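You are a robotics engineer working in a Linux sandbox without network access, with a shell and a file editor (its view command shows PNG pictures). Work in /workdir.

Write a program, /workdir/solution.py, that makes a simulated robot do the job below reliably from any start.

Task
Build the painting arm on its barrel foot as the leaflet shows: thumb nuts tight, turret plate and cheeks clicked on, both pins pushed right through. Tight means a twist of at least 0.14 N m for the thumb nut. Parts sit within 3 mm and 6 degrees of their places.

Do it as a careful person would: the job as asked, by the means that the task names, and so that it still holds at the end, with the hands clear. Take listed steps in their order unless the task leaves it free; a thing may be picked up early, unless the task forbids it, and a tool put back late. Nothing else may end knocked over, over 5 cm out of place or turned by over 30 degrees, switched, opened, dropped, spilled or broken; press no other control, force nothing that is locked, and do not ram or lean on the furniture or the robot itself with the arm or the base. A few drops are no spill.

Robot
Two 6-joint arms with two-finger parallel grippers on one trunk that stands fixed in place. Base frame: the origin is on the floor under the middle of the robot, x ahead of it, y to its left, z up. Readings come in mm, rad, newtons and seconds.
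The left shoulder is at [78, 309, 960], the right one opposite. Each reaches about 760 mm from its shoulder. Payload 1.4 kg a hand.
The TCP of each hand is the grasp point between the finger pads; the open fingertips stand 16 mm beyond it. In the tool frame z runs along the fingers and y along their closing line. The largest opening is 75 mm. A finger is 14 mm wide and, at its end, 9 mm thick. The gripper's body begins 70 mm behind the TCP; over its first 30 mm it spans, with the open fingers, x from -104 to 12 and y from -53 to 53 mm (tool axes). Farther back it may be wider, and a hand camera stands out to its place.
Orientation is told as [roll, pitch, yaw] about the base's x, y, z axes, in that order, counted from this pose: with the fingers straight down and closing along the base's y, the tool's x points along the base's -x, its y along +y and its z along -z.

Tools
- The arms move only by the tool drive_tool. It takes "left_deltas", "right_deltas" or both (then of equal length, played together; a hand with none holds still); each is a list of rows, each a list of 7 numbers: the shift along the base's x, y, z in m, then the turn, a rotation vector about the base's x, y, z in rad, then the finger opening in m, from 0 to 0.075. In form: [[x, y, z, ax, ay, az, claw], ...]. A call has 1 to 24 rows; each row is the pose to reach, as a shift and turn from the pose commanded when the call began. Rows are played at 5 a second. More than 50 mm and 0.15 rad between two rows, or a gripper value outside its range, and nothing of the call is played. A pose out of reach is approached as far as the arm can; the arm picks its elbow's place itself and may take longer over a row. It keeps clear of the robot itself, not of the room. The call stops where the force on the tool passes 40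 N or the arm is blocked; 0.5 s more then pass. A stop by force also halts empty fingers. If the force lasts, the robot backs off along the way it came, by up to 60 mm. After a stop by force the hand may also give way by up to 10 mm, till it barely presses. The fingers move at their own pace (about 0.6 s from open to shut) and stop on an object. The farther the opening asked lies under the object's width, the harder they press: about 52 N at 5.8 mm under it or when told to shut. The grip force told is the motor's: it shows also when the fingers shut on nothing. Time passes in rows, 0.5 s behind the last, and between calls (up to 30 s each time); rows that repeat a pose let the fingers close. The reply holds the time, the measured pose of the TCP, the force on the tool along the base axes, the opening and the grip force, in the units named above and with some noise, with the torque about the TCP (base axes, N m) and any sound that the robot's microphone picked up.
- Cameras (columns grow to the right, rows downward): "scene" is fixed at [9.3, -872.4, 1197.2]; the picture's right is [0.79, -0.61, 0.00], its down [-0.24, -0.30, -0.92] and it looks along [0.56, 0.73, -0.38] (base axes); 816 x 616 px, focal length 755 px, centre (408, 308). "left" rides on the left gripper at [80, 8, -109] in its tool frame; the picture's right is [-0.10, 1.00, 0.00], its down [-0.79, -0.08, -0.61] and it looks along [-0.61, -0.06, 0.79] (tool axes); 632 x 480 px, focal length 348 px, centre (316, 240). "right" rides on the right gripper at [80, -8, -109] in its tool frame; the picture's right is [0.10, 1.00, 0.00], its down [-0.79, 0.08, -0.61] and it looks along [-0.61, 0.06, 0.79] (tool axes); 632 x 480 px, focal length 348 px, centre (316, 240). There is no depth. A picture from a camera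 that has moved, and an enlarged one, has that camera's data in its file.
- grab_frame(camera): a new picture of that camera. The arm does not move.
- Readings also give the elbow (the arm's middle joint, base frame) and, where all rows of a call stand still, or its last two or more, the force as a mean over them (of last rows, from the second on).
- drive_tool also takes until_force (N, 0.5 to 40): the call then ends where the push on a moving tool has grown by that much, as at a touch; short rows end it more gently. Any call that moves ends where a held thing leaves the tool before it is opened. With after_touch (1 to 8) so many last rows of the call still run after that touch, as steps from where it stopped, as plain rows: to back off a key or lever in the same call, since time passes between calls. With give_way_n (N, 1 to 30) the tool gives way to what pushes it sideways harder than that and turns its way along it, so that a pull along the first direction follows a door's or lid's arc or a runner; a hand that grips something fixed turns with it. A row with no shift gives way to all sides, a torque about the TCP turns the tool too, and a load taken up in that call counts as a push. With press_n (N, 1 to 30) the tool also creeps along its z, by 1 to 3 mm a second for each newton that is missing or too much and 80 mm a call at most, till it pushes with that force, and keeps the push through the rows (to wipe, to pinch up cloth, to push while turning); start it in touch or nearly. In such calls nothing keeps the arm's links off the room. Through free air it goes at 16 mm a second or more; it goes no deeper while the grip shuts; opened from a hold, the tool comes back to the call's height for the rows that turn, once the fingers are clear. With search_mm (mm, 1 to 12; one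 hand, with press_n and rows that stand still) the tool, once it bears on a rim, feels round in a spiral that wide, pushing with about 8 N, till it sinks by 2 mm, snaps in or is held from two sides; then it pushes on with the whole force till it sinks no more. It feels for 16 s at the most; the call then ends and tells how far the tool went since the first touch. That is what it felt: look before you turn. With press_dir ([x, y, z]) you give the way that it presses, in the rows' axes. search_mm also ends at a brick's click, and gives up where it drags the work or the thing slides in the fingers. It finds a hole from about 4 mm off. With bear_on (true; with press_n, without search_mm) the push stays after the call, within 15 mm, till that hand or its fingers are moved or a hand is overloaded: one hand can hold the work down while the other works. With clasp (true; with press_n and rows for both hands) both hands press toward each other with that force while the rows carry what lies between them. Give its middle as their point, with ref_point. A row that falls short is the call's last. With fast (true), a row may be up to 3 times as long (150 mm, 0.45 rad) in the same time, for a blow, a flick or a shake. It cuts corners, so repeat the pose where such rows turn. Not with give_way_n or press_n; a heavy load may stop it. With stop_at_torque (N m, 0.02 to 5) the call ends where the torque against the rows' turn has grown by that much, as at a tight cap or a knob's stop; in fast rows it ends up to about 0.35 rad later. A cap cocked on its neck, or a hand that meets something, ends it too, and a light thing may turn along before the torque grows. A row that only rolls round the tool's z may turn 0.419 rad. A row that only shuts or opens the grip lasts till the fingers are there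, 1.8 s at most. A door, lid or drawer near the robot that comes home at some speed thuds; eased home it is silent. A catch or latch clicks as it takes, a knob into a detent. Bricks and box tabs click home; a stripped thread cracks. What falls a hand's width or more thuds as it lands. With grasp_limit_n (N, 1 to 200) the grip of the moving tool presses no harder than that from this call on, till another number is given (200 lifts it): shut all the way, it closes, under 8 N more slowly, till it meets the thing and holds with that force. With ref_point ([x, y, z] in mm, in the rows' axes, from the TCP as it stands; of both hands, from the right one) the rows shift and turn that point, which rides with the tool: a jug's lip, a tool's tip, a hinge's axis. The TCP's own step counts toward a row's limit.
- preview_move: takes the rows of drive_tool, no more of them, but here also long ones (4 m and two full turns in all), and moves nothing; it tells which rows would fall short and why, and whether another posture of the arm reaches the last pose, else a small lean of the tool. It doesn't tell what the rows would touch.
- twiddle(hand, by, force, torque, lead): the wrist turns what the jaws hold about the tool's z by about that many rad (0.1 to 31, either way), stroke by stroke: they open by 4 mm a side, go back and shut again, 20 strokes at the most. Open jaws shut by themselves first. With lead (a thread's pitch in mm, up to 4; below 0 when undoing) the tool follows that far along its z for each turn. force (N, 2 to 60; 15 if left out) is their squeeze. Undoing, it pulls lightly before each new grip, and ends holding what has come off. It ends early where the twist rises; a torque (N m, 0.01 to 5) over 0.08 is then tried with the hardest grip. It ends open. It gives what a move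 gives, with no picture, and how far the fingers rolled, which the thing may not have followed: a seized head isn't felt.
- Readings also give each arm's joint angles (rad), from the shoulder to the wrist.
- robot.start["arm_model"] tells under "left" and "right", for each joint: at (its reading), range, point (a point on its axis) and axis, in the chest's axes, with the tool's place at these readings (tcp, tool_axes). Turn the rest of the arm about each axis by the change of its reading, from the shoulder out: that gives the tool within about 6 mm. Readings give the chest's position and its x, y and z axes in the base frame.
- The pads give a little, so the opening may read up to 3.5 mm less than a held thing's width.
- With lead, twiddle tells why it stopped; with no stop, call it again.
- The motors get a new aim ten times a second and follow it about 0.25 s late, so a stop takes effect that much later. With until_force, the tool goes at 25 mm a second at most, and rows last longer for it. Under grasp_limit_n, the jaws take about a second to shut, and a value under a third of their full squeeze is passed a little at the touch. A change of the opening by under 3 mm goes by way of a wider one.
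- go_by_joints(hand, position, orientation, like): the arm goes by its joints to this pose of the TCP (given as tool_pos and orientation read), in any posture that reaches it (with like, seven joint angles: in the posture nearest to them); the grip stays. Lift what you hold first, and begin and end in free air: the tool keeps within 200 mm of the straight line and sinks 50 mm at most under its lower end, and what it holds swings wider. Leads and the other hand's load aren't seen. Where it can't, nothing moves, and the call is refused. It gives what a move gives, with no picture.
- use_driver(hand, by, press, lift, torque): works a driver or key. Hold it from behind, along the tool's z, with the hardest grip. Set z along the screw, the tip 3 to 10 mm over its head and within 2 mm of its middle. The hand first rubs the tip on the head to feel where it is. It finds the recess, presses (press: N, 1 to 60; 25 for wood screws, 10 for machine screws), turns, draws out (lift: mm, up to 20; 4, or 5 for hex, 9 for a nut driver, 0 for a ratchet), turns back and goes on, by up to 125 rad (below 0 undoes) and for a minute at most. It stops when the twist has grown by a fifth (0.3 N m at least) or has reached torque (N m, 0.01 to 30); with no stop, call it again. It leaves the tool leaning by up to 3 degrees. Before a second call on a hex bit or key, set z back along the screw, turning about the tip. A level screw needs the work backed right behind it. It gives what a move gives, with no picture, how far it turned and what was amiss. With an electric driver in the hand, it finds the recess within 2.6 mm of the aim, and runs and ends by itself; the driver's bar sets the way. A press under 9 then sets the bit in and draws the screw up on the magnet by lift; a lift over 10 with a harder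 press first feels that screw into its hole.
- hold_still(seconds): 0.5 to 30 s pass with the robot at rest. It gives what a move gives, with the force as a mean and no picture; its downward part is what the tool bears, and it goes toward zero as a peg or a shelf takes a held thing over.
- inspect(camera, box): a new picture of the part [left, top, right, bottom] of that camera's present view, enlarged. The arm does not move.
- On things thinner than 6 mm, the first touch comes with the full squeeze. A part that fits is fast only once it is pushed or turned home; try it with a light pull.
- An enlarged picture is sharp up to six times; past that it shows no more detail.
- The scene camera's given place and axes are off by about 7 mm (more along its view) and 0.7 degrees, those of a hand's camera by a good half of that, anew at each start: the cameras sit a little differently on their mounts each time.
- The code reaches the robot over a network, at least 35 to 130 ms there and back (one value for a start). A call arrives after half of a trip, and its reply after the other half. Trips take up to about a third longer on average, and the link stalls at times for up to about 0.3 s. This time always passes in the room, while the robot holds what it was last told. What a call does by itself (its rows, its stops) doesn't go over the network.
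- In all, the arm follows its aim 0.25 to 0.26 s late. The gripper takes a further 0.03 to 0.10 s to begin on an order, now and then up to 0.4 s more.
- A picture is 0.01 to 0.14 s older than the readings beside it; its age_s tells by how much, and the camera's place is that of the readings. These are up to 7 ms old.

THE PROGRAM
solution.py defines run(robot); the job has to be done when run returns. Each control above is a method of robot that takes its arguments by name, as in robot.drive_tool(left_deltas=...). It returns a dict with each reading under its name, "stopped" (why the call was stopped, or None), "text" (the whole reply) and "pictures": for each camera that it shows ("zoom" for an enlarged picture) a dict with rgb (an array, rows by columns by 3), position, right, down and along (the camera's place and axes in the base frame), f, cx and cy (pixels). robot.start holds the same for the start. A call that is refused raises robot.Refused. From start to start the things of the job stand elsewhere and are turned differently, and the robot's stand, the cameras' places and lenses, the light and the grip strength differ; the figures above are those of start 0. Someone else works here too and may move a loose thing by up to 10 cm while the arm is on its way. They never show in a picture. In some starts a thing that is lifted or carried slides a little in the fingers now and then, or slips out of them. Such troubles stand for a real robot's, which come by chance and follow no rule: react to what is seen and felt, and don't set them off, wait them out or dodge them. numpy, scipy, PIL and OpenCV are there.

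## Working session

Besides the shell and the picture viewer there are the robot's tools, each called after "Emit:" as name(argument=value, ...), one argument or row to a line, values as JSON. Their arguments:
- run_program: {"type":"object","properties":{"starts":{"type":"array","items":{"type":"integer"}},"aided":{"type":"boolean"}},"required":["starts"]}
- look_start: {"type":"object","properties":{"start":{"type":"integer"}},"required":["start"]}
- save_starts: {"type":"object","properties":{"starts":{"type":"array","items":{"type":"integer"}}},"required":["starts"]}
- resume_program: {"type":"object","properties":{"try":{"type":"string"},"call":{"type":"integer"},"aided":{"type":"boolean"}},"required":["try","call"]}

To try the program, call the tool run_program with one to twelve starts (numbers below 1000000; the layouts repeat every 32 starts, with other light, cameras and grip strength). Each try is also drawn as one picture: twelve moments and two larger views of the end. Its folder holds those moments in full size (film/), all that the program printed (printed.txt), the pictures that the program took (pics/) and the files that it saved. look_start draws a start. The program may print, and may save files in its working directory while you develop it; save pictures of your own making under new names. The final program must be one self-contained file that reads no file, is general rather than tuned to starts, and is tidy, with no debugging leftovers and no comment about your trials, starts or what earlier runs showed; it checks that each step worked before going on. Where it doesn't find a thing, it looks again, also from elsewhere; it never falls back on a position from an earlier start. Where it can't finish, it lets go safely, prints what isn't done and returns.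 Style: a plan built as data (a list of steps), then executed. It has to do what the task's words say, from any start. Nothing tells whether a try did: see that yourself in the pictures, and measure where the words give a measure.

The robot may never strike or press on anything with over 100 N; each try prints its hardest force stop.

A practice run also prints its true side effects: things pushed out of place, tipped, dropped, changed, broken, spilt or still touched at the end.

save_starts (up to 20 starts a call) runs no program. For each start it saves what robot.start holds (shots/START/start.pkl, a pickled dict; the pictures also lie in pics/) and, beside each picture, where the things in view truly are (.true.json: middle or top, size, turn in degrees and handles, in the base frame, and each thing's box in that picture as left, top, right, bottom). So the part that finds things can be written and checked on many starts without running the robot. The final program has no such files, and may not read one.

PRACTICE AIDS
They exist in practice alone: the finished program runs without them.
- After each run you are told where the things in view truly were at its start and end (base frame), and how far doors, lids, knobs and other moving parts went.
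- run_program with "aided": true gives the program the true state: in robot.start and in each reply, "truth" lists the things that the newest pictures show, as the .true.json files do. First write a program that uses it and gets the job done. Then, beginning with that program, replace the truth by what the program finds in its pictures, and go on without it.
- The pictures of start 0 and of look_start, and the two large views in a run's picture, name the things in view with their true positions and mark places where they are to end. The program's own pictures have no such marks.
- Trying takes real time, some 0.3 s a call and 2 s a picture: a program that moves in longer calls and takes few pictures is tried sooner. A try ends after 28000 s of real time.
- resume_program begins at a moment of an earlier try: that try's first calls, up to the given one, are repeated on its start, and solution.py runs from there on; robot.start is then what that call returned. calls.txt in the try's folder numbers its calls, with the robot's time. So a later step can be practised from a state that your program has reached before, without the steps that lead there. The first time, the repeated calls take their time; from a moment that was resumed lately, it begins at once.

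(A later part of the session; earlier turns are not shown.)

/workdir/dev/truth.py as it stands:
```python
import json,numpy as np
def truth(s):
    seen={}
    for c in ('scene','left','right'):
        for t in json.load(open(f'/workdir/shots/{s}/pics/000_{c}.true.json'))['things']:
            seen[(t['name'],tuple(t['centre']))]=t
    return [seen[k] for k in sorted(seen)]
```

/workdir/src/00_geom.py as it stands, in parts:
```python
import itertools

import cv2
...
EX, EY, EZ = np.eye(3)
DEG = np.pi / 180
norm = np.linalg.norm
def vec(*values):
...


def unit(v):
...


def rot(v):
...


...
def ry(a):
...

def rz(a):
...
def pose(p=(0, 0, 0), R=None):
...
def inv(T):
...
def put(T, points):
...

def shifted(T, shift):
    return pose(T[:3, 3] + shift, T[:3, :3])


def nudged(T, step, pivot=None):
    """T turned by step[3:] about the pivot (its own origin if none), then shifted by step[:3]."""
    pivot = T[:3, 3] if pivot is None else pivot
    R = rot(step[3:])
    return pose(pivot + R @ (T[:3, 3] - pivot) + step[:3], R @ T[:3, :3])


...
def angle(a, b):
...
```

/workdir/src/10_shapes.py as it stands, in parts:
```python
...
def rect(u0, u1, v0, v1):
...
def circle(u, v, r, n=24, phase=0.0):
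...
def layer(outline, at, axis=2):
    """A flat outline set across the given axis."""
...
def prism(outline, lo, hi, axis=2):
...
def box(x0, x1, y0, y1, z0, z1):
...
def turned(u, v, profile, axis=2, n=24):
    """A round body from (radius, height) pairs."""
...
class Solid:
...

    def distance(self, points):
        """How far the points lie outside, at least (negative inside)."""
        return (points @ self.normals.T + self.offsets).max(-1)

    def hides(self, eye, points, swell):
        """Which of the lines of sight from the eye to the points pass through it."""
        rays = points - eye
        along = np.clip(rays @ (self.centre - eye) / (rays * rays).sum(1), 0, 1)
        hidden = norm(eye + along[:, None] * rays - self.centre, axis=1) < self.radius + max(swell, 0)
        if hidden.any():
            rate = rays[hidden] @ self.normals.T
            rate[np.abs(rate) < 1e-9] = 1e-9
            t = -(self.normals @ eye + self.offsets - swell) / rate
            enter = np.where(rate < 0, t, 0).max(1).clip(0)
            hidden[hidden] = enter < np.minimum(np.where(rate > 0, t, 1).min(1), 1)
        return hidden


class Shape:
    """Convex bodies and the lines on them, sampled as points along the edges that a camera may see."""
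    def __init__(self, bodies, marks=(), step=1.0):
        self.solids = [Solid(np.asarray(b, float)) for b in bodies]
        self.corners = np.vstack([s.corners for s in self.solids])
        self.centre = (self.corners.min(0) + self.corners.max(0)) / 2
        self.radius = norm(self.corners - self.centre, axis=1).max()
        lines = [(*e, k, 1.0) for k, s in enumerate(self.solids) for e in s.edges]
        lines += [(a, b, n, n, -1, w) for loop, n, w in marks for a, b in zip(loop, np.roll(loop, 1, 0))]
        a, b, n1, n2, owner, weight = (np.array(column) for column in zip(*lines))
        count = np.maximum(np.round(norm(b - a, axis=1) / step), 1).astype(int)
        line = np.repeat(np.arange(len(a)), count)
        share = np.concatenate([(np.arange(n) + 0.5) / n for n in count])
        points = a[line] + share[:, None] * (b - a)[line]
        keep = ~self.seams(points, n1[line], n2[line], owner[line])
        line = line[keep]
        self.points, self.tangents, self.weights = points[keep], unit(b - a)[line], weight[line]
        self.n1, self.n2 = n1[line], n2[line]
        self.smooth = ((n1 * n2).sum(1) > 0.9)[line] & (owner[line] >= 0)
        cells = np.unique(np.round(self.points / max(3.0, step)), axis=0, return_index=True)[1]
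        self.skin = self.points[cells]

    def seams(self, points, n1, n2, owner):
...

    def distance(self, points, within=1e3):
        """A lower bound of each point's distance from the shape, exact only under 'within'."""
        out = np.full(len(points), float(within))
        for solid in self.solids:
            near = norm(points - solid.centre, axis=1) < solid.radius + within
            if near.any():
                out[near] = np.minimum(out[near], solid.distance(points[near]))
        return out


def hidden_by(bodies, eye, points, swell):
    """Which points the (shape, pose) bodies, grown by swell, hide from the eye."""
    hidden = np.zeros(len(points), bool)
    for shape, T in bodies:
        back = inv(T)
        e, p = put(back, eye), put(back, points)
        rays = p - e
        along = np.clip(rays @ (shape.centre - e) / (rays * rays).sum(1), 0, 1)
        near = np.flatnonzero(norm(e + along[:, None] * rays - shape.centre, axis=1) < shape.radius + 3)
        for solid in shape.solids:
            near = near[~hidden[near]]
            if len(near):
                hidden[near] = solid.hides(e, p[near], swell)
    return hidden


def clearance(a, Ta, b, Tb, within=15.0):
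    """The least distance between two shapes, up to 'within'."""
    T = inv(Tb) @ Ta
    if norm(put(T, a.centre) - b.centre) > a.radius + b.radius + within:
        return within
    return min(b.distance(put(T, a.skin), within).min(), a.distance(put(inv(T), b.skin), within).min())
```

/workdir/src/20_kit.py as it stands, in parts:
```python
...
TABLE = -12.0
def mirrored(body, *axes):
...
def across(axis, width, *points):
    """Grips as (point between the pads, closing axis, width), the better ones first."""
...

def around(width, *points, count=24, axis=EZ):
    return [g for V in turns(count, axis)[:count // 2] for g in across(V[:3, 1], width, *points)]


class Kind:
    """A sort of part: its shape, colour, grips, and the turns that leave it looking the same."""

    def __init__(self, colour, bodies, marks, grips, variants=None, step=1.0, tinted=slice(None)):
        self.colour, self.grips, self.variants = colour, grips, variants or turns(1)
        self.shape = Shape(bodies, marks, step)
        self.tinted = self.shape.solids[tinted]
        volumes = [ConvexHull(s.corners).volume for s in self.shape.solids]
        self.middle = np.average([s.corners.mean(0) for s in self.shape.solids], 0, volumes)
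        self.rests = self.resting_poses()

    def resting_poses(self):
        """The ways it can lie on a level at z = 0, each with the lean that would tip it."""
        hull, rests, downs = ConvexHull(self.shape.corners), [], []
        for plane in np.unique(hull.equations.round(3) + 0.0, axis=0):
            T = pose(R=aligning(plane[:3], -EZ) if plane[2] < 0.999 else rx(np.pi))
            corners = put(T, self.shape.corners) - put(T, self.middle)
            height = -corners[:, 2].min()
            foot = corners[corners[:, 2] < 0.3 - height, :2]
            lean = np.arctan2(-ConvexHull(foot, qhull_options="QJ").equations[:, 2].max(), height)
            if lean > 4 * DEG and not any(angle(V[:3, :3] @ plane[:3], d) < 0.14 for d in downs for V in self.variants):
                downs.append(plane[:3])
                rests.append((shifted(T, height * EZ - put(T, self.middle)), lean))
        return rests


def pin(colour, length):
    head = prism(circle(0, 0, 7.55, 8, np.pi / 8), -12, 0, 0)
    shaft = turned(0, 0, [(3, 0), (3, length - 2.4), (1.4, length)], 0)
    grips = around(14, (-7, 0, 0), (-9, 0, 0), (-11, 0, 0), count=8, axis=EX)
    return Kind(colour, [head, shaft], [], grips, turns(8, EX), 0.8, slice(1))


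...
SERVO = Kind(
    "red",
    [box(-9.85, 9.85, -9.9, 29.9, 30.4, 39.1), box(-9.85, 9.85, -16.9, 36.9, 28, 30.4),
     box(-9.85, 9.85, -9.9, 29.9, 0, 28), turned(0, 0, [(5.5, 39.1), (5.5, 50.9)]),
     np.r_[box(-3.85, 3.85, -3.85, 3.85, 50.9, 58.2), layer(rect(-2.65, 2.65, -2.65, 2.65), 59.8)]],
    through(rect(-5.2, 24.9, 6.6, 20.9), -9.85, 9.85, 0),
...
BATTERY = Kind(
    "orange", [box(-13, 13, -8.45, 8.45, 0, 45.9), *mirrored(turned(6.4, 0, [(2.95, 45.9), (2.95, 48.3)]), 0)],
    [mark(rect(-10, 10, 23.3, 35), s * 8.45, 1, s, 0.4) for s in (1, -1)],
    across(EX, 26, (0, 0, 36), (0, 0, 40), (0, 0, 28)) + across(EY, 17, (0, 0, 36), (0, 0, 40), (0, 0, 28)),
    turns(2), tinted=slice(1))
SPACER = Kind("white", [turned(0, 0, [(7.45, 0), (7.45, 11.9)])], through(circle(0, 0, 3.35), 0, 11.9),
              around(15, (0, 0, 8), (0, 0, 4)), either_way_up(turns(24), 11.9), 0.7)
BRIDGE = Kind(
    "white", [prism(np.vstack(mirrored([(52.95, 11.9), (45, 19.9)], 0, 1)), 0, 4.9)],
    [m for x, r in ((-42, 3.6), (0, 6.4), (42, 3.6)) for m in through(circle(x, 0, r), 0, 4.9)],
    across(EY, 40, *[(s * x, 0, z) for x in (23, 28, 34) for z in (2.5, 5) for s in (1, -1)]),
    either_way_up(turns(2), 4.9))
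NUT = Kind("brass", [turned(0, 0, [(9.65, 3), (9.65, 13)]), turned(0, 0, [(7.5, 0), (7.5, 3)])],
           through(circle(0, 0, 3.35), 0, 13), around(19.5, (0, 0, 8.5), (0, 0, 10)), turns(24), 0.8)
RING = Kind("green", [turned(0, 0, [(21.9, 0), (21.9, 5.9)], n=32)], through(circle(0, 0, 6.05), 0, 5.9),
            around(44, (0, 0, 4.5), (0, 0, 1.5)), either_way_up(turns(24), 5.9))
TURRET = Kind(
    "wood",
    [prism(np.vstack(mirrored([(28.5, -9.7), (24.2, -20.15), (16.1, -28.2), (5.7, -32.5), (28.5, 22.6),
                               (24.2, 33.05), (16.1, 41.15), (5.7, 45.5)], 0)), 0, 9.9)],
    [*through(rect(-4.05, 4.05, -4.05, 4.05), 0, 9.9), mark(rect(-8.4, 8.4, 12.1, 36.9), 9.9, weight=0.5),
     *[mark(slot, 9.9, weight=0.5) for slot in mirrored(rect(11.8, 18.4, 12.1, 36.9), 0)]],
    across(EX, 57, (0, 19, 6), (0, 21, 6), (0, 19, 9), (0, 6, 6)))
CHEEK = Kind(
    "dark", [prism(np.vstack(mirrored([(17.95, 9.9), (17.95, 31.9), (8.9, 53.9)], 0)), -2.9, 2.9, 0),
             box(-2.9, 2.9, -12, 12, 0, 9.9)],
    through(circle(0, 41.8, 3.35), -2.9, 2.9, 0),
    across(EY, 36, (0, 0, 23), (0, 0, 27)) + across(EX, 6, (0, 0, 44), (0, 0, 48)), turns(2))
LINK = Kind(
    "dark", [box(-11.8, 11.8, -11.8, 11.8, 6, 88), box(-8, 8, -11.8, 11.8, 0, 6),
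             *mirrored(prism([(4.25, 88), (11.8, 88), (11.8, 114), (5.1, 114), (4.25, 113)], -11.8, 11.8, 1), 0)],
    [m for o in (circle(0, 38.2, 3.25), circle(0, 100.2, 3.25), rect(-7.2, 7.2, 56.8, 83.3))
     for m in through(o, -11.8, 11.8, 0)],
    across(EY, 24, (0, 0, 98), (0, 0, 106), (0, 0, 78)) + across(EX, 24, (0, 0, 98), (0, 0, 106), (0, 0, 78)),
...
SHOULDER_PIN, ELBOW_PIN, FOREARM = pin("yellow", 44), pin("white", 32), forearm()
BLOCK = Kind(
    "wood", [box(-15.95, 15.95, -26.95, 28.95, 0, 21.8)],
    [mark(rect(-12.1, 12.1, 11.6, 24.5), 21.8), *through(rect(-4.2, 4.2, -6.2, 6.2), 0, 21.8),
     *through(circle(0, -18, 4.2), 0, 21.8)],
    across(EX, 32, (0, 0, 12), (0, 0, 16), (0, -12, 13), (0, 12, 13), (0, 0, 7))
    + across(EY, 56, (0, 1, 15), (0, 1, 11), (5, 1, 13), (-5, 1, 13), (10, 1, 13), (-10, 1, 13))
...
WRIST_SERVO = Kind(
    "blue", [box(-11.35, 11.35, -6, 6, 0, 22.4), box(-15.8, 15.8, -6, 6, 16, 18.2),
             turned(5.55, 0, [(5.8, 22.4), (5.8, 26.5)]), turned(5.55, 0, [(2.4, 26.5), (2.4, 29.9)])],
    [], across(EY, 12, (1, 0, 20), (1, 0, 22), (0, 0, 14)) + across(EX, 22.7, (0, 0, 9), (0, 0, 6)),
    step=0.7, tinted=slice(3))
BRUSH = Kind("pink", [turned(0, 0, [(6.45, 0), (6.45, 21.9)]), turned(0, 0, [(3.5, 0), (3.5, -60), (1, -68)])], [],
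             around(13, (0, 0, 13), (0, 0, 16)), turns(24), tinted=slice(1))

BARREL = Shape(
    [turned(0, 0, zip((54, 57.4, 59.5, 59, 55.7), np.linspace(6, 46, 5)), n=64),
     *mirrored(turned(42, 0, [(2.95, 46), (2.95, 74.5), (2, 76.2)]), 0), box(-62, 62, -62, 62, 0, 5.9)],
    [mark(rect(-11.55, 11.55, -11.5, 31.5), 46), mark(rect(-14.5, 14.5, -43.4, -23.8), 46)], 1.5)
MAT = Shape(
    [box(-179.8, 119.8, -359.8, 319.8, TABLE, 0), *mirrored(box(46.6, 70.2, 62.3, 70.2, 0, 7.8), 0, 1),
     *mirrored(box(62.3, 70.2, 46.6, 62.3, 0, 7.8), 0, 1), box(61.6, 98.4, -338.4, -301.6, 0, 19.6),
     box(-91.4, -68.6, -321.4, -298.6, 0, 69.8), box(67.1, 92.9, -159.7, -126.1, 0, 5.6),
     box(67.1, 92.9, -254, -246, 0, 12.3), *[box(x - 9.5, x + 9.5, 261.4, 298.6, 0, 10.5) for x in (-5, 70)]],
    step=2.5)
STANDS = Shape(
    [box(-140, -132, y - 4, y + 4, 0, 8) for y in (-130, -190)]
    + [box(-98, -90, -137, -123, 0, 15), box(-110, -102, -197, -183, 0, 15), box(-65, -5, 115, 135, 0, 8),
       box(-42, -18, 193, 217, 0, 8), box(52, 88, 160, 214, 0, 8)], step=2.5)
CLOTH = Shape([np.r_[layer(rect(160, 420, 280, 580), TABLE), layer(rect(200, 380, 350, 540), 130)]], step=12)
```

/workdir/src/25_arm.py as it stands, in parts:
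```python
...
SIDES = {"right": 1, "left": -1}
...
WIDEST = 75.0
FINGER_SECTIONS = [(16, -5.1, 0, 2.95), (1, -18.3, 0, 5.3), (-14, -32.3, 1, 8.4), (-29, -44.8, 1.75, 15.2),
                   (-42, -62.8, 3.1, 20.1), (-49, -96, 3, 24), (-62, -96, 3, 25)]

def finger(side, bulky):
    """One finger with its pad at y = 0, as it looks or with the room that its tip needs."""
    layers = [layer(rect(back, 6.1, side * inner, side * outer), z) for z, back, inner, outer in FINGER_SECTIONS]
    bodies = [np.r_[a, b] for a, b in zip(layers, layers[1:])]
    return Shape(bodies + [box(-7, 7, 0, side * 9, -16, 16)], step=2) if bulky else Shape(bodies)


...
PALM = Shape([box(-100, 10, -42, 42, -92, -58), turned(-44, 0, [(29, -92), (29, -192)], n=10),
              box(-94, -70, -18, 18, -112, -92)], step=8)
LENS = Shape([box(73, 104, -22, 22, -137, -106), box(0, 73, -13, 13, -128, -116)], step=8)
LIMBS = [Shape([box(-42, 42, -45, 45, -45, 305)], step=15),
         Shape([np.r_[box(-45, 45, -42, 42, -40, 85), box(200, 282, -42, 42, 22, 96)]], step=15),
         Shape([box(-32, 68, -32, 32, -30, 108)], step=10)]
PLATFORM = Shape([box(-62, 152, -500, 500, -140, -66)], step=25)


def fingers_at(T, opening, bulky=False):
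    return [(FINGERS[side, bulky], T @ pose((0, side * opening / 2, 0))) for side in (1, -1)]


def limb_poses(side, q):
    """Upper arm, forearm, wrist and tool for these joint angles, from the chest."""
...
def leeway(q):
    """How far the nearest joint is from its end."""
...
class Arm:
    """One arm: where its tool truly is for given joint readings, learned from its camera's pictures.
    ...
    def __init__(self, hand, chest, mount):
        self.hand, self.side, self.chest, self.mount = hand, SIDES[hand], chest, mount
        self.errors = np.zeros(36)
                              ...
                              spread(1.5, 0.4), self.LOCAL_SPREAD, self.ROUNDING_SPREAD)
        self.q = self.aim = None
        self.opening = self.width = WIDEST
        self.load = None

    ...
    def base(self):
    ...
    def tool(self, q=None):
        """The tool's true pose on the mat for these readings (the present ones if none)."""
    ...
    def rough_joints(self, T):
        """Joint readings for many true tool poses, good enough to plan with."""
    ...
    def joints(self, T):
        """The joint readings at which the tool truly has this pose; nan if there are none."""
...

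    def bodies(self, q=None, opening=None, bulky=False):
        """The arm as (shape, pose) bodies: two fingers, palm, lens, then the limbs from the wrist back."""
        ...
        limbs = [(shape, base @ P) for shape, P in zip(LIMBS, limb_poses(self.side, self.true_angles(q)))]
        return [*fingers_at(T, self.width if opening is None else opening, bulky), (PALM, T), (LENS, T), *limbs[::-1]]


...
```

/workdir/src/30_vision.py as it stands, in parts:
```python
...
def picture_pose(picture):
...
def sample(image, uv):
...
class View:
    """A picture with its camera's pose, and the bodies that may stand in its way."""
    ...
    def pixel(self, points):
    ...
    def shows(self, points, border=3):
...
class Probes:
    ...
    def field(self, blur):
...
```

```bash
cd /workdir; df -h /workdir /tmp | tail -2; ls runs/007_start0 runs/007_start0/pics | head -24; head -8 runs/007_start0/calls.txt | cut -c1-200
python - <<'E'
import re
p='src/00_geom.py';s=open(p).read()
s=s.replace("import itertools\n","import functools\nimport itertools\nfrom dataclasses import dataclass, field\n")
s=s.replace('''def shifted(T, shift):
    return pose(T[:3, 3] + shift, T[:3, :3])
''','''def shifted(T, shift):
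    T = T.copy()
    T[..., :3, 3] += shift
    return T


def backed(T, distance):
    """Tool poses drawn back along their fingers."""
    return shifted(T, -distance * T[..., :3, 2])
''')
open(p,'w').write(s)
p='src/10_shapes.py';s=open(p).read()
s=s.replace('''        cells = np.unique(np.round(self.points / max(3.0, step)), axis=0, return_index=True)[1]
        self.skin = self.points[cells]
''','''        self.hull = self.corners[ConvexHull(self.corners).vertices]
''')
a=s.index('    def distance(self, points, within=1e3)');b=s.index('def hidden_by')
s=s[:a]+'''    def distance(self, points):
        return np.min([solid.distance(points) for solid in self.solids], 0)

    @functools.cache
    def cover(self, step):
        """Points all over its surface, about a step apart."""
        clouds = [self.points]
        for solid in self.solids:
            lows, highs = solid.corners.min(0), solid.corners.max(0)
            ticks = [np.linspace(a, b, int((b - a) / step) + 2) for a, b in zip(lows, highs)]
            lattice = np.stack(np.meshgrid(*ticks), -1).reshape(-1, 3)
            heights = lattice @ solid.normals.T + solid.offsets
            clouds.append(lattice - heights.max(1, keepdims=True) * solid.normals[heights.argmax(1)])
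        points = np.vstack(clouds)
        points = points[np.abs(self.distance(points)) < 0.3]
        return np.r_[self.hull, points[np.unique(np.round(points / step), axis=0, return_index=True)[1]]]


'''+s[b:]
s=s[:s.index('def clearance')]
open(p,'w').write(s)
p='src/20_kit.py';s=open(p).read()
a=s.index('def around');b=s.index('class Kind')
s=s[:a]+s[b:]
s=s.replace("around(14, (-7, 0, 0), (-9, 0, 0), (-11, 0, 0), count=8, axis=EX)","across(EY, 14, (-7, 0, 0), (-9, 0, 0))")
s=s.replace("around(15, (0, 0, 8), (0, 0, 4))","across(EY, 15, (0, 0, 6), (0, 0, 8))").replace("around(19.5, (0, 0, 8.5), (0, 0, 10))","across(EY, 19.5, (0, 0, 8), (0, 0, 10))")
s=s.replace("around(44, (0, 0, 4.5), (0, 0, 1.5))","across(EY, 44, (0, 0, 3), (0, 0, 4.5))").replace("around(13, (0, 0, 13), (0, 0, 16))","across(EY, 13, (0, 0, 12), (0, 0, 15))")
open(p,'w').write(s)
p='src/25_arm.py';s=open(p).read()
a=s.index('def finger(side, bulky)');b=s.index('PALM =')
s=s[:a]+'''def finger(side):
    """One finger with its pad at y = 0."""
    layers = [layer(rect(back, 6.1, side * inner, side * outer), z) for z, back, inner, outer in FINGER_SECTIONS]
    return [np.r_[a, b] for a, b in zip(layers, layers[1:])]


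FINGERS = {side: Shape(finger(side)) for side in (1, -1)}
FINGER_TIP = Shape(finger(1)[:2] + [box(-7, 7, 0, 9, -16, 16)], step=2)
FINGER_ROOT = Shape(finger(1)[2:], step=4)
'''+s[b:]
s=s.replace('''def fingers_at(T, opening, bulky=False):
    return [(FINGERS[side, bulky], T @''','''def fingers_at(T, opening):
    return [(FINGERS[side], T @''')
s=s.replace("def bodies(self, q=None, opening=None, bulky=False):","def bodies(self, q=None):").replace("self.width if opening is None else opening, bulky)","self.width)")
s=s.replace("PLATFORM = Shape([box(-62, 152, -500, 500, -140, -66)], step=25)","TRUNK = Shape([box(-62, 152, -500, 500, -140, -66), box(-100, 110, -120, 120, -66, 500),\n               *mirrored(turned(60, 300, [(62, -66), (62, 50)], n=10), 1)], step=25)")
s=s.replace("self.q = self.aim = None","self.q = None")
open(p,'w').write(s)
E
cat > src/40_room.py <<'E'
# ---------------------------------------------------------------- room to move

MARGINS, MAP_CELLS = (1.0, 3.0, 7.0, 14.0), (1.0, 1.5, 3.0, 4.0)
MAP_LOW, MAP_HIGH = vec(-700, -760), vec(460, 760)
TIGHT, ROOMY, WIDE = (0, 1, 2), (1, 2, 3), (3, 3, 3)


@functools.lru_cache(300)
def tops(shape, place, level):
    """The heights of a placed shape, grown by a margin, as (slices, patch) pieces of a map."""
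    T, margin, cell, pieces = np.reshape(place, (4, 4)), MARGINS[level], MAP_CELLS[level], []
    for solid in shape.solids:
        normals, corners = solid.normals @ T[:3, :3].T, put(T, solid.corners)[:, :2]
        low, high = ((np.clip(c, MAP_LOW, MAP_HIGH) - MAP_LOW) // cell
                     for c in (corners.min(0) - margin - cell, corners.max(0) + margin + cell))
        x, y = (MAP_LOW[k] + (np.arange(low[k], high[k]) + 0.5) * cell for k in (0, 1))
        top, bottom = np.full((2, len(x), len(y)), vec(1e4, -1e4)[:, None, None], np.float32)
        for n, d in zip(normals, solid.offsets - normals @ T[:3, 3] - margin):
            z = -(n[0] * x[:, None] + n[1] * y + d) / (n[2] if abs(n[2]) > 1e-4 else 1e-4)
            np.minimum(top, z, top) if n[2] >= -1e-4 else np.maximum(bottom, z, bottom)
        pieces.append((tuple(map(slice, low.astype(int), high.astype(int))), np.where(top > bottom, top, TABLE)))
    return pieces


class Room:
    """The space above a set of bodies, as height maps with narrower and wider margins."""

    def __init__(self, bodies):
        self.bodies, self.maps = bodies, {}

    def heights(self, level):
        if level not in self.maps:
            size = ((MAP_HIGH - MAP_LOW) // MAP_CELLS[level]).astype(int)
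            heights = self.maps[level] = np.full(size, TABLE + MARGINS[level], np.float32)
            for shape, T in self.bodies:
                for where, patch in tops(shape, tuple(T.ravel()), level):
                    np.maximum(heights[where], patch, heights[where])
        return self.maps[level]

    def headroom(self, points, level):
        heights = self.heights(level)
        i, j = (((points[..., k] - MAP_LOW[k]) / MAP_CELLS[level]).astype(np.int32).clip(0, heights.shape[k] - 1)
                for k in (0, 1))
        return points[..., 2] - heights[i, j]

    def takes(self, poses, points, level):
        """For each pose, whether the points that ride on it are all in the free."""
        rows, points = poses[:, :3].astype(np.float32), np.c_[points, np.ones(len(points))].T.astype(np.float32)
        return np.concatenate([self.headroom((rows[k:k + 200] @ points).swapaxes(1, 2), level).min(1) > 0
                               for k in range(0, len(rows), 200)] + [np.zeros(0, bool)])

    def takes_hand(self, tools, openings, levels, rough=False):
        """For each tool pose, whether the hand has room with its fingers that far open."""
        free = np.ones(len(tools), bool)
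        for shape, step, level, side in ((FINGER_TIP, 3.5, levels[0], 1), (FINGER_TIP, 3.5, levels[0], -1),
                                         (PALM, 11, levels[2], 0), (LENS, 11, levels[2], 0),
                                         (FINGER_ROOT, 6, levels[1], 1), (FINGER_ROOT, 6, levels[1], -1)):
            poses = shifted(tools, side * np.reshape(openings, (-1, 1)) / 2 * tools[:, :3, 1])[free]
            free[free] = self.takes(poses, (shape.hull if rough else shape.cover(step)) * (1, side or 1, 1), level)
        return free

    def takes_path(self, arm, path, levels, openings):
        """Whether the arm, with what it holds, can pass through these joint readings."""
        if not leeway(path).min() > 0.03:
            return False
        limbs = np.array([limb_poses(arm.side, q) for q in path])
        ends = [arm.tool(path[k]) @ inv(arm.base() @ limbs[k, 3]) for k in (0, -1)]
        tools = np.array([(ends[0] + share * (ends[1] - ends[0])) @ arm.base() @ T
                          for share, T in zip(np.linspace(0, 1, len(path)), limbs[:, 3])])
        return (all(self.takes_hand(tools, opening, levels).all() for opening in openings)
                and all(self.takes(arm.base() @ limbs[:, k], LIMBS[k].cover(20), 3).all() for k in (1, 2))
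                and (not arm.load or self.takes(tools @ arm.load.in_hand, arm.load.shape.cover(4), levels[0]).all()))

    def route(self, arm, goal, openings):
        """Joint readings to pass on the way to the goal's, as low as is safe; None if there is no way."""
        ends = [[(lift, q) for lift in (0, 30, 60, 100, 150, 220) for q in [raised(arm, end, lift)] if q is not None
                 and (not lift or self.takes_path(arm, joint_line(arm, end, q)[1:], TIGHT, openings))]
                for end in (arm.q, goal)]
        for (_, a), (_, b) in sorted(itertools.product(*ends), key=lambda pair: pair[0][0] + pair[1][0]):
            if self.takes_path(arm, joint_line(arm, a, b), WIDE, openings):
                return [a, b, goal]
        return None


def joint_line(arm, a, b, step=12.0):
    """Joint readings from a to b, such that the hand moves about a step at most between them."""
    probes = [put(limb_poses(arm.side, q)[3], [(0, 0, 40), (100, 0, -120), (-100, 0, -60)])
              for q in np.linspace(a, b, 5)]
    return np.linspace(a, b, int(4 * norm(np.diff(probes, axis=0), axis=2).max() / step) + 2)


def raised(arm, q, lift):
    """The joint readings with the tool that much higher, and nearer to the shoulder if need be."""
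    T = arm.tool(q)
    inward = unit((put(arm.chest, (60, -300 * arm.side, 0)) - T[:3, 3]) * (1, 1, 0))
    for share in (0, 0.3, 0.6, 1, -0.3):
        up = arm.joints(shifted(T, lift * (EZ + share * inward))) if lift else q
        if leeway(up) > 0.04 or not lift:
            return up
    return None


E
cat > src/50_grasp.py <<'E'
# ---------------------------------------------------------------- choosing grasps

PUT_DOWN_COST = 3.0


class Grasps:
    """The ways to hold a kind of part: tool poses in its frame, by [variant, family]."""

    def __init__(self, kind):
        found, points = [], kind.shape.cover(2.5)
        for (point, axis, width, cost), side, turn, (depth, extra) in itertools.product(
                kind.grips, (1, -1), np.arange(0, 360, 10) * DEG, ((7, 0), (11, 0.15), (13.5, 0.5))):
            z = rot(axis * turn) @ np.roll(axis, 1)
            T = pose(point - depth * z, np.column_stack([np.cross(side * axis, z), side * axis, z]))
            x, y, z = put(inv(T), points).T
            under_finger = (x < 8.5) & (z < 17.5) & (x > np.minimum(-8.5, 1.2 * (z - 22)))
            if not ((under_finger & (np.abs(y) > width / 2 + 0.8)) | (z < np.where(x < 16, -52, -95))).any():
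                found.append((T, width, cost + extra))
        tools, self.widths, self.costs = (np.array(column) for column in zip(*found))
        self.tools = np.array(kind.variants)[:, None] @ tools


grasps_of = functools.cache(Grasps)


@dataclass
class Transfer:
    """One pick and place. The part is first taken to be turned by 'relabel', which leaves it looking the same."""
    arm: Arm
    relabel: np.ndarray
    grasp: np.ndarray
    width: float
    rest: np.ndarray | None
    cost: float


class Planner:
    """Finds how to bring a part to its goal, by way of put-downs on the mat where one grasp won't do."""

    def __init__(self, room, arms, kind):
        self.room, self.arms, self.kind, self.grasps = room, arms, kind, grasps_of(kind)

    def holds(self, T, way=-EZ, stroke=20.0, among=True, rough=False):
        """The cost of each [arm, variant, family] hold on the part at T, where it comes in along the way."""
        tools = T @ self.grasps.tools
        costs = np.full((len(self.arms), *tools.shape[:2]), np.inf)
        for arm, out, allowed in zip(self.arms, costs, np.broadcast_to(among, costs.shape)):
            index = np.nonzero(allowed & (tools[..., 2, 2] < 0.1))
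            at, widths = tools[index], self.grasps.widths[index[1]]
            q = arm.rough_joints(np.array([at, shifted(at, -(stroke + 12) * way), backed(at, 35)]))
            spare = np.minimum(leeway(q), q[..., 2] - 0.35).min(0)
            wrist = put(inv(arm.chest), at[:, :3, 3] - 170 * at[:, :3, 2])
            ok = (spare > 0.08) & (arm.side * wrist[:, 1] < 170)
            checks = [(at, 8, True)] + ([] if rough else [(at, 8, False), (at, 0, False), (backed(at, 20), 8, False),
                                                          (shifted(at, -stroke * way), 0, False)])
            for poses, extra, hull_only in checks:
                ok[ok] = self.room.takes_hand(poses[ok], widths[ok] + extra, TIGHT, hull_only)
            cramped = np.ones(len(at))
            cramped[ok] = ~self.room.takes_hand(at[ok], np.minimum(widths[ok] + 14, WIDEST), ROOMY, rough)
            lean = np.arccos((at[:, :3, 2] @ way).clip(-1, 1))
            out[index] = np.where(ok, lean + 0.5 * cramped + 4 * (0.3 - spare).clip(0) + 0.1 * np.abs(q[0, :, 5]), np.inf)
        return costs

    def spots(self):
        """Some open places on the mat, each with its distance from the nearest thing."""
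        cell = MAP_CELLS[1]
        bare = np.abs(self.room.heights(1) - MARGINS[1]) < 0.1
        space, found = cv2.distanceTransform(bare.astype(np.uint8), cv2.DIST_L2, 5) * cell, []
        for _ in range(5):
            i, j = np.unravel_index(space.argmax(), space.shape)
            found.append((np.r_[MAP_LOW + vec(i, j) * cell, 0], space[i, j]))
            cv2.circle(space, (int(j), int(i)), int(90 / cell), 0, -1)
        return found

    def stopovers(self):
        """Poses in which the part can be put down: (pose, holds' costs, cost of lying so)."""
        found, spots, flat = [], self.spots(), Room([])
        for rest, lean in self.kind.rests:
            tools = shifted(rest @ self.grasps.tools, TABLE * EZ)
            among = flat.takes_hand(tools.reshape(-1, 4, 4), np.tile(self.grasps.widths + 8, len(tools)), TIGHT, True)
            upright = sum(angle(rest[2, :3], rest[2, :3] @ V[:3, :3]) < 0.01 for V in self.kind.variants)
            radius = norm(put(rest, self.kind.shape.hull)[:, :2], axis=1).max()
            for (spot, space), yaw in itertools.product(spots, np.arange(0, 359 / upright, 30) * DEG):
                if space > radius + 4:
                    T = pose(spot, rz(yaw)) @ rest
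                    costs = self.holds(T, among=among.reshape(tools.shape[:2]), rough=True)
                    found.append((T, costs.min(1), PUT_DOWN_COST + 0.15 / lean + 10 / (space - radius)))
        return found

    def transfers(self, start, lift, goal, way, stroke):
        """The first moves of the plans that lead from the start to the goal, best first."""
        picks = self.holds(start, stroke=lift) + self.grasps.costs
        places = self.holds(goal, way, stroke)
        options = self.best(picks, places, None, 0.0)
        if not options or options[0].cost > PUT_DOWN_COST + 1.5:
            stopovers, to_go, values = self.stopovers(), places.min(1), []
            for _ in range(3):
                values = [cost + (holds + self.grasps.costs + to_go).min() for _, holds, cost in stopovers]
                to_go = np.min([to_go] + [s[1] + value for s, value in zip(stopovers, values)], 0)
            totals = [(picks.min(1) + s[1]).min() + value for s, value in zip(stopovers, values)]
            for k in np.argsort(totals)[:min(8, np.isfinite(totals).sum())]:
                options += self.best(picks, self.holds(stopovers[k][0]), stopovers[k][0], values[k])[:4]
        return sorted(options, key=lambda option: option.cost)

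    def best(self, picks, places, rest, to_go):
        """The cheapest pairs of a pick and a place with the same hold."""
        variants, options = self.kind.variants, []
        totals = picks.min(1) + places.min(1)
        for a, family in zip(*np.unravel_index(np.argsort(totals, None)[:40], totals.shape)):
            pairs = picks[a, :, family, None] + places[a, :, family] + 0.4 * (1 - np.eye(len(variants)))
            i, j = np.unravel_index(pairs.argmin(), pairs.shape)
            if np.isfinite(pairs[i, j]):
                options.append(Transfer(self.arms[a], variants[i] @ inv(variants[j]), self.grasps.tools[j, family],
                                        self.grasps.widths[family], rest, pairs[i, j] + to_go))
        return sorted(options, key=lambda option: option.cost)


E
cat > src/55_plan.py <<'E'
# ---------------------------------------------------------------- the plan

@dataclass
class Step:
    """One part to fit. Its place is given in the frame of the earlier step's part that takes it."""
    name: str
    kind: Kind
    on: str
    place: tuple
    stroke: float
    home: tuple | None = None
    lift: float = 20.0
    way: np.ndarray = field(default_factory=lambda: -EZ)
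    nose: tuple = (0, 0, 0)
    slack: float = 0.0
    force: float = 5.0
    finish: str = "seat"


PLAN = [
    Step("battery", BATTERY, "barrel", (0, -33.6, 18), 28),
    Step("base servo", SERVO, "barrel", (0, 0, 18), 28, nose=(0, 10, 0)),
    Step("far spacer", SPACER, "barrel", (42, 0, 46), 30),
    Step("near spacer", SPACER, "barrel", (-42, 0, 46), 30),
    Step("bridge plate", BRIDGE, "barrel", (0, 0, 58), 20, home=(-35, 125, 8)),
    Step("far thumb nut", NUT, "barrel", (42, 0, 63), 13, finish="screw"),
    Step("near thumb nut", NUT, "barrel", (-42, 0, 63), 13, finish="screw"),
    Step("bearing ring", RING, "base servo", (0, 0, 45), 15, home=(-30, 205, 8), slack=2),
    Step("turret plate", TURRET, "base servo", (0, 0, 51), 9, home=(70, 180, 8), force=15, finish="click"),
    Step("far cheek", CHEEK, "turret plate", (15.1, 24.5, 0), 10, home=(70, 280, 1), force=15, finish="click"),
    Step("near cheek", CHEEK, "turret plate", (-15.1, 24.5, 0), 10, home=(-5, 280, 1), force=15, finish="click"),
    Step("upper link", LINK, "turret plate", (0, 24.5, 3.8), 50, home=(80, -320, 0), lift=30),
    Step("shoulder pin", SHOULDER_PIN, "upper link", (-18.1, 0, 38.2), 44, home=(-130, -130, 15), way=EX,
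         nose=(44, 0, 0), force=8),
    Step("forearm", FOREARM, "upper link", (0, 0, 100.2), 31, nose=(0, 0, -14)),
    Step("elbow pin", ELBOW_PIN, "upper link", (-11.9, 0, 100.2), 32, home=(-130, -190, 15), way=EX,
         nose=(32, 0, 0), force=6),
    Step("wrist block", BLOCK, "forearm", (0, -83.9, 2.1), 19.5, force=3),
    Step("wrist servo", WRIST_SERVO, "wrist block", (0, 18, 5.8), 16, slack=2, force=3),
    Step("brush", BRUSH, "wrist block", (0, -18, 21.8), 68, home=(-80, -310, 70), lift=75, nose=(0, 0, -68), force=3),
]


E
cat > dev/t_plan.py <<'E'
from lib import *
from truth import truth
S=pickle.load(open('dev/scenes.pkl','rb'))
KN={'base servo':SERVO,'battery':BATTERY,'spacer':SPACER,'thumb nut':NUT,'forearm':FOREARM,'wrist block':BLOCK,'wrist servo':WRIST_SERVO}
def rough_pose(t,O,k=None):
    kind=KN[t['name']];R=rz((t['yaw']+90)*DEG)
    if t['tilt']>45: R=R@ry(np.pi/2)
    T=pose(vec(*t['centre'])-O,R)@pose(-kind.shape.centre);return T
for s in map(int,sys.argv[1:]):
    O=S[s][0];chest=pose(vec(0,0,960.2)-O);arms=[Arm(h,chest,pose()) for h in SIDES]
    loose=[(KN[t['name']],rough_pose(t,O)) for t in truth(s) if t['name'] in KN]
    now={};
    for st in PLAN:
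        if st.home: now[st.name]=pose(st.home)
        else:
            k=[i for i,l in enumerate(loose) if l[0] is st.kind];now[st.name]=loose.pop(k[0])[1] if k else pose((-60,-100,0))
    now['barrel']=pose();print('start',s,O)
    fixed=[(MAT,pose()),(STANDS,pose()),(BARREL,pose()),(CLOTH,pose()),(TRUNK,chest),(Shape([prism([(205,-12),(310,250),(450,250),(450,-12)],-500,300,1)],step=50),pose())]
    for st in PLAN:
        t0=time.time();goal=now[st.on]@pose(st.place);o=''
        room=Room(fixed+[(x.kind.shape,now[x.name]) for x in PLAN if x is not st]);P=Planner(room,arms,st.kind);T=now[st.name]
        for hop in range(4):
            op=P.transfers(T,st.lift,shifted(goal,-st.way*st.slack),st.way,st.stroke)
            if not op: o+=' NONE';break
            m=op[0];a=T@m.relabel@m.grasp;b=(goal if m.rest is None else m.rest)@m.grasp
            o+=' | %s c%.1f w%.0f tilt %.0f>%.0f camaz %.0f'%(m.arm.hand[0],m.cost,m.width,angle(a[:3,2],-EZ)/DEG,angle(b[:3,2],-EZ)/DEG,np.arctan2(b[1,0],b[0,0])/DEG)
            if m.rest is None: break
            T=m.rest;o+=' @%d,%d'%tuple(T[:2,3])
        if len(sys.argv)<4 or 'NONE' in o or '@' in o or m.cost>3: print('  %-14s %.1fs'%(st.name,time.time()-t0),o)
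        now[st.name]=goal
E
python dev/t_plan.py 0
```

```text
/dev/vda        252G  2.3G   79G   3% /
/dev/vda        252G  2.3G   79G   3% /
runs/007_start0:
calls.txt
film
film.png
log.pkl
pics
printed.txt
rec.pkl
solution.py

runs/007_start0/pics:
000_left.json
000_left.png
000_right.json
000_right.png
000_scene.json
000_scene.png
003_scene.json
003_scene.png
004_zoom.json
004_zoom.png
005_zoom.json
005_zoom.png
006_zoom.json
1 1.6 s drive_tool
2 4.4 s drive_tool
3 4.5 s grab_frame
4 4.6 s inspect
5 4.7 s inspect
6 4.8 s inspect
7 4.9 s inspect
8 5.0 s inspect
start 0 [ 560. -105.  752.]
  battery        4.9s  | l c5.8 w26 tilt 20>20 camaz 120 @-127,24 | r c1.0 w17 tilt 20>20 camaz 180
  base servo     4.6s  | l c5.8 w20 tilt 0>0 camaz 150 @-144,158 | r c1.8 w20 tilt 10>10 camaz 90
  far spacer     0.5s  | r c3.1 w15 tilt 30>30 camaz -165
  near spacer    0.5s  | r c1.7 w15 tilt 20>20 camaz -150
  bridge plate   1.1s  | r c1.3 w40 tilt 20>20 camaz 180
  far thumb nut  0.5s  | r c2.3 w20 tilt 30>30 camaz -165
  near thumb nut 0.6s  | l c2.1 w20 tilt 40>40 camaz 165
  bearing ring   2.2s  NONE
  turret plate   2.5s  NONE
  far cheek      0.3s  | l c2.4 w36 tilt 50>50 camaz 180
  near cheek     0.2s  | l c1.9 w36 tilt 50>50 camaz 180
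  upper link     0.5s  | r c1.5 w24 tilt 40>40 camaz 180
  shoulder pin   0.2s  | r c2.2 w14 tilt 50>50 camaz -180
  forearm        1.1s  NONE
  elbow pin      0.2s  | r c2.7 w14 tilt 40>40 camaz -180
  wrist block    4.5s  NONE
  wrist servo    3.2s  | r c6.1 w12 tilt 0>0 camaz -90 @-4,-293 | r c2.3 w12 tilt 30>30 camaz 180
  brush          0.6s  | r c1.5 w13 tilt 40>40 camaz 180
```

```bash
cd /workdir; python - <<'E'
p='src/20_kit.py';s=open(p).read()
s=s.replace('''    across(EX, 57, (0, 19, 6), (0, 21, 6), (0, 19, 9), (0, 6, 6)))''','''    across(EX, 57, (0, 19, 6), (0, 21, 6), (0, 19, 9), (0, 6, 6))
    + [(vec(0, 6.5, z), rz(side * a * DEG)[:, 0], 57 + 21 * np.sin(a * DEG), a / 45)
       for a in (22.5, 45) for side in (1, -1) for z in (5, 8)])''')
open(p,'w').write(s)
p='src/50_grasp.py';s=open(p).read()
s=s.replace("z = rot(axis * turn) @ np.roll(axis, 1)","z = rot(axis * turn) @ (EX if axis[2] else EZ)")
s=s.replace("ok[ok] = self.room.takes_hand(poses[ok], widths[ok] + extra, TIGHT, hull_only)","ok[ok] = self.room.takes_hand(poses[ok], widths[ok] + extra, TIGHT, hull_only)")
open(p,'w').write(s)
p='src/40_room.py';s=open(p).read()
s=s.replace("free = np.ones(len(tools), bool)\n","free, halves = np.ones(len(tools), bool), np.minimum(np.reshape(openings, (-1, 1)), WIDEST) / 2\n")
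s=s.replace("side * np.reshape(openings, (-1, 1)) / 2 * tools","side * halves * tools")
open(p,'w').write(s)
p='src/50_grasp.py';s=open(p).read()
s=s.replace("np.minimum(widths[ok] + 14, WIDEST)","widths[ok] + 14")
open(p,'w').write(s)
p='src/55_plan.py';s=open(p).read()
s=s.replace("home=(-30, 205, 8), slack=2","home=(-30, 205, 8), slack=4")
open(p,'w').write(s)
p='dev/t_plan.py';s=open(p).read()
s=s.replace("if not op: o+=' NONE';break","if not op: o+=' NONE picks %s places %s'%tuple(np.isfinite(x).sum((1,2)) for x in(P.holds(T,stroke=st.lift),P.holds(shifted(goal,-st.way*st.slack),st.way,st.stroke)))+str(T[:3,3]);break")
open(p,'w').write(s)
E
python dev/t_plan.py 0 | grep -E "ring|turret|NONE"; python -c "
import sys;sys.path.insert(0,'dev')
from lib import *
for n,k in list(globals().items()):
    if isinstance(k,Kind): print(n,grasps_of(k).tools.shape[:2],[(tuple(r[2,:3].round(1).tolist()),int(l/DEG)) for r,l in k.rests])"
```

```text
  bearing ring   0.6s  | r c2.5 w44 tilt 40>40 camaz -150
  turret plate   0.7s  | l c3.4 w72 tilt 40>40 camaz 135
  forearm        1.2s  NONE picks [2 0] places [148 346][ -46.59 -398.09   -4.  ]
  wrist block    5.7s  NONE picks [0 0] places [38  7][174.05  46.31 -11.9 ]
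SERVO (1, 1132) [((1.0, 0.0, 0.0), 61), ((0.0, 1.0, 0.2), 22), ((-0.0, 0.9, -0.4), 5), ((0.0, 0.0, 1.0), 24), ((-0.0, -0.6, -0.8), 11), ((0.0, -1.0, 0.2), 21), ((-1.0, 0.0, 0.0), 61)]
BATTERY (2, 1296) [((1.0, 0.0, 0.0), 33), ((0.0, 1.0, 0.0), 56), ((0.0, 0.0, 1.0), 20), ((0.0, 0.0, -1.0), 6)]
SPACER (48, 432) [((1.0, 0.1, 0.0), 7), ((0.0, 0.0, 1.0), 51)]
BRIDGE (4, 2186) [((0.0, 1.0, 0.0), 7), ((0.0, 0.0, 1.0), 82)]
NUT (24, 432) [((1.0, 0.1, 0.0), 7), ((0.8, 0.1, 0.6), 6), ((0.0, 0.0, 1.0), 46), ((0.0, 0.0, -1.0), 58)]
RING (48, 432) [((1.0, 0.1, 0.0), 5), ((0.0, 0.0, 1.0), 82)]
TURRET (1, 2592) [((1.0, 0.0, 0.0), 9), ((0.0, 1.0, 0.0), 7), ((0.0, 0.0, 1.0), 80), ((0.0, 0.0, -1.0), 80), ((0.0, -1.0, 0.0), 7), ((-1.0, 0.0, 0.0), 9)]
CHEEK (2, 864) [((1.0, 0.0, 0.0), 80), ((0.0, 1.0, 0.0), 9), ((-0.0, 0.9, -0.4), 9), ((0.0, 0.0, 1.0), 5), ((0.0, 0.0, -1.0), 6)]
LINK (2, 1012) [((1.0, 0.0, 0.0), 45), ((0.0, 1.0, 0.0), 45), ((0.0, 0.0, 1.0), 8), ((0.0, 0.0, -1.0), 11)]
SHOULDER_PIN (8, 432) [((1.0, 0.0, 0.0), 19), ((-0.1, 1.0, 0.0), 21)]
ELBOW_PIN (8, 432) [((1.0, 0.0, 0.0), 26), ((-0.1, 1.0, -0.0), 21)]
FOREARM (1, 1523) [((1.0, 0.1, 0.0), 49), ((0.0, 0.0, 1.0), 28), ((-0.0, -0.1, -1.0), 23), ((0.0, -1.0, 0.0), 10), ((-1.0, 0.1, 0.0), 49)]
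BLOCK (1, 3024) [((1.0, 0.0, 0.0), 34), ((0.0, 1.0, 0.0), 21), ((0.0, 0.0, 1.0), 55), ((0.0, 0.0, -1.0), 55), ((0.0, -1.0, 0.0), 21), ((-1.0, 0.0, 0.0), 34)]
WRIST_SERVO (1, 728) [((1.0, 0.0, 0.3), 22), ((0.5, 0.0, -0.9), 16), ((0.0, 1.0, 0.0), 63), ((0.0, 0.0, 1.0), 25), ((0.0, -1.0, 0.0), 63), ((-0.9, 0.0, -0.5), 8), ((-1.0, 0.0, 0.3), 23)]
BRUSH (24, 366) [((1.0, 0.1, 0.0), 9), ((0.0, 0.0, -1.0), 10)]
```

```bash
cd /workdir
python - <<'E'
p='src/40_room.py';s=open(p).read()
a=s.index('def joint_line');b=s.index('def raised')
s=s[:a]+'''def pieces(A, B, step):
    """In how many steps of that length a move between two poses is made; a turn counts at an arm of 300 mm."""
    move = gap(A, B)
    return max(norm(move[:3]), 300 * norm(move[3:])) / step


def joint_line(arm, a, b, step=12.0):
    tools = [limb_poses(arm.side, q)[3] for q in np.linspace(a, b, 7)]
    return np.linspace(a, b, int(6 * max(pieces(A, B, step) for A, B in zip(tools, tools[1:]))) + 2)


'''+s[b:]
s=s.replace("cell, pieces = np.reshape","cell, patches = np.reshape").replace("pieces.append((tuple","patches.append((tuple").replace("    return pieces\n","    return patches\n")
open(p,'w').write(s)
E
cat > dev/t_col.py <<'E'
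from lib import *
S=pickle.load(open('dev/scenes.pkl','rb'))
def tint(rgb):
    l=np.log(cv2.GaussianBlur(rgb.astype(np.float32),(0,0),1.2)+4);return np.dstack([l[...,0]-l[...,1],l[...,2]-l[...,1],l[...,1]])
for s in range(16):
    st=pickle.load(open(f'shots/{s}/start.pkl','rb'));O,T=S[s];o=f'{s:2d}'
    for c,p in st['pictures'].items():
        v=View(p,T if c=='scene' else shifted(picture_pose(p),-O));t=tint(v.rgb)
        for P in(np.array([(x,y,0) for x in range(-160,110,10) for y in range(-340,310,10)]),np.array([(x,y,-12) for x in range(-200,180,10) for y in list(range(-480,-390,10))+list(range(350,400,10))])):
            P=P[v.shows(P)]
            o+=' %s %s'%(c[0],np.median(sample(t,v.pixel(P)),0)) if len(P)>30 else ''
    print(o,st['chest position'][2])
E
python dev/t_col.py
```

```text
 0 s [-0.09  0.08  5.11] s [-0.    0.    5.41] r [-0.04  0.05  5.28] r [ 0.   -0.    5.55] l [-0.05  0.07  5.1 ] l [0.03 0.01 4.18] 960.2
 1 s [-0.02  0.03  4.85] s [ 0.04 -0.04  5.35] r [-0.    0.01  5.17] r [ 0.   -0.    5.56] l [-0.02  0.02  5.02] l [ 0.05 -0.06  5.47] 959.8
 2 s [-0.01  0.1   4.88] s [0.07 0.01 5.33] r [-0.07  0.11  4.88] r [0.02 0.02 5.35] l [-0.06  0.09  5.03] l [0.02 0.   5.38] 960.1
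 3 s [-0.08  0.12  5.06] s [0.01 0.03 5.34] r [-0.11  0.21  4.72] r [-0.06  0.12  5.4 ] l [-0.05  0.09  4.04] l [-0.02  0.01  5.49] 959.9
 4 s [-0.05  0.08  5.03] s [ 0.03 -0.    5.43] r [ 0.15 -0.03  4.93] r [ 0.23 -0.11  5.31] l [-0.05  0.11  5.25] l [0.01 0.01 5.54] 959.9
 5 s [-0.07  0.06  4.85] s [ 0.01 -0.02  5.36] r [-0.03  0.04  5.09] r [ 0.05 -0.04  5.45] l [-0.05  0.04  5.03] l [ 0.03 -0.04  5.23] 959.9
 6 s [-0.04  0.07  5.38] s [0.   0.   5.56] r [-0.04  0.04  5.08] r [ 0.04 -0.04  5.46] l [0.02 0.04 4.04] l [ 0.02 -0.03  5.37] 960.2
 7 s [-0.09  0.09  4.98] s [0.   0.   5.37] r [-0.08  0.11  5.  ] r [0.01 0.03 5.47] l [-0.06  0.09  5.37] l [-0.    0.    5.55] 960.0
 8 s [-0.03  0.01  5.02] s [ 0.04 -0.05  5.45] r [-0.03  0.03  5.14] r [0.   0.   5.56] l [-0.03  0.02  5.  ] l [ 0.04 -0.05  5.31] 960.0
 9 s [-0.04  0.01  4.99] s [ 0.04 -0.07  5.37] r [-0.    0.    5.15] r [ 0.   -0.05  5.55] l [-0.01  0.    5.08] l [ 0.07 -0.08  5.38] 960.0
10 s [-0.04  0.09  4.96] s [0.03 0.01 5.44] r [-0.05  0.09  5.06] r [ 0.03 -0.    5.41] l [-0.05  0.05  5.21] l [ 0.03 -0.03  5.4 ] 960.1
11 s [-0.1   0.12  4.92] s [-0.01  0.04  5.38] r [-0.12  0.04  4.97] r [-0.02 -0.05  5.37] l [-0.09  0.09  5.14] l [ 0.   -0.    5.39] 960.2
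12 s [-0.08  0.09  5.02] s [0.01 0.   5.38] r [-0.03  0.14  4.45] r [-0.    0.05  5.41] l [-0.03  0.12  4.83] l [-0.    0.03  5.28] 959.9
13 s [-0.02  0.06  4.9 ] s [ 0.07 -0.02  5.37] r [-0.07  0.09  4.99] r [0.02 0.01 5.46] l [-0.09  0.1   4.98] l [-0.    0.01  5.34] 960.0
14 s [-0.05  0.06  4.99] s [ 0.04 -0.03  5.34] r [-0.1   0.09  5.  ] r [-0.01  0.01  5.33] l [-0.05  0.05  5.07] l [ 0.03 -0.03  5.31] 959.9
15 s [-0.08  0.12  4.87] s [0.01 0.02 5.28] r [-0.11  0.13  5.05] r [-0.01  0.05  5.47] l [-0.02  0.1   5.03] l [0.04 0.01 5.33] 959.9
```

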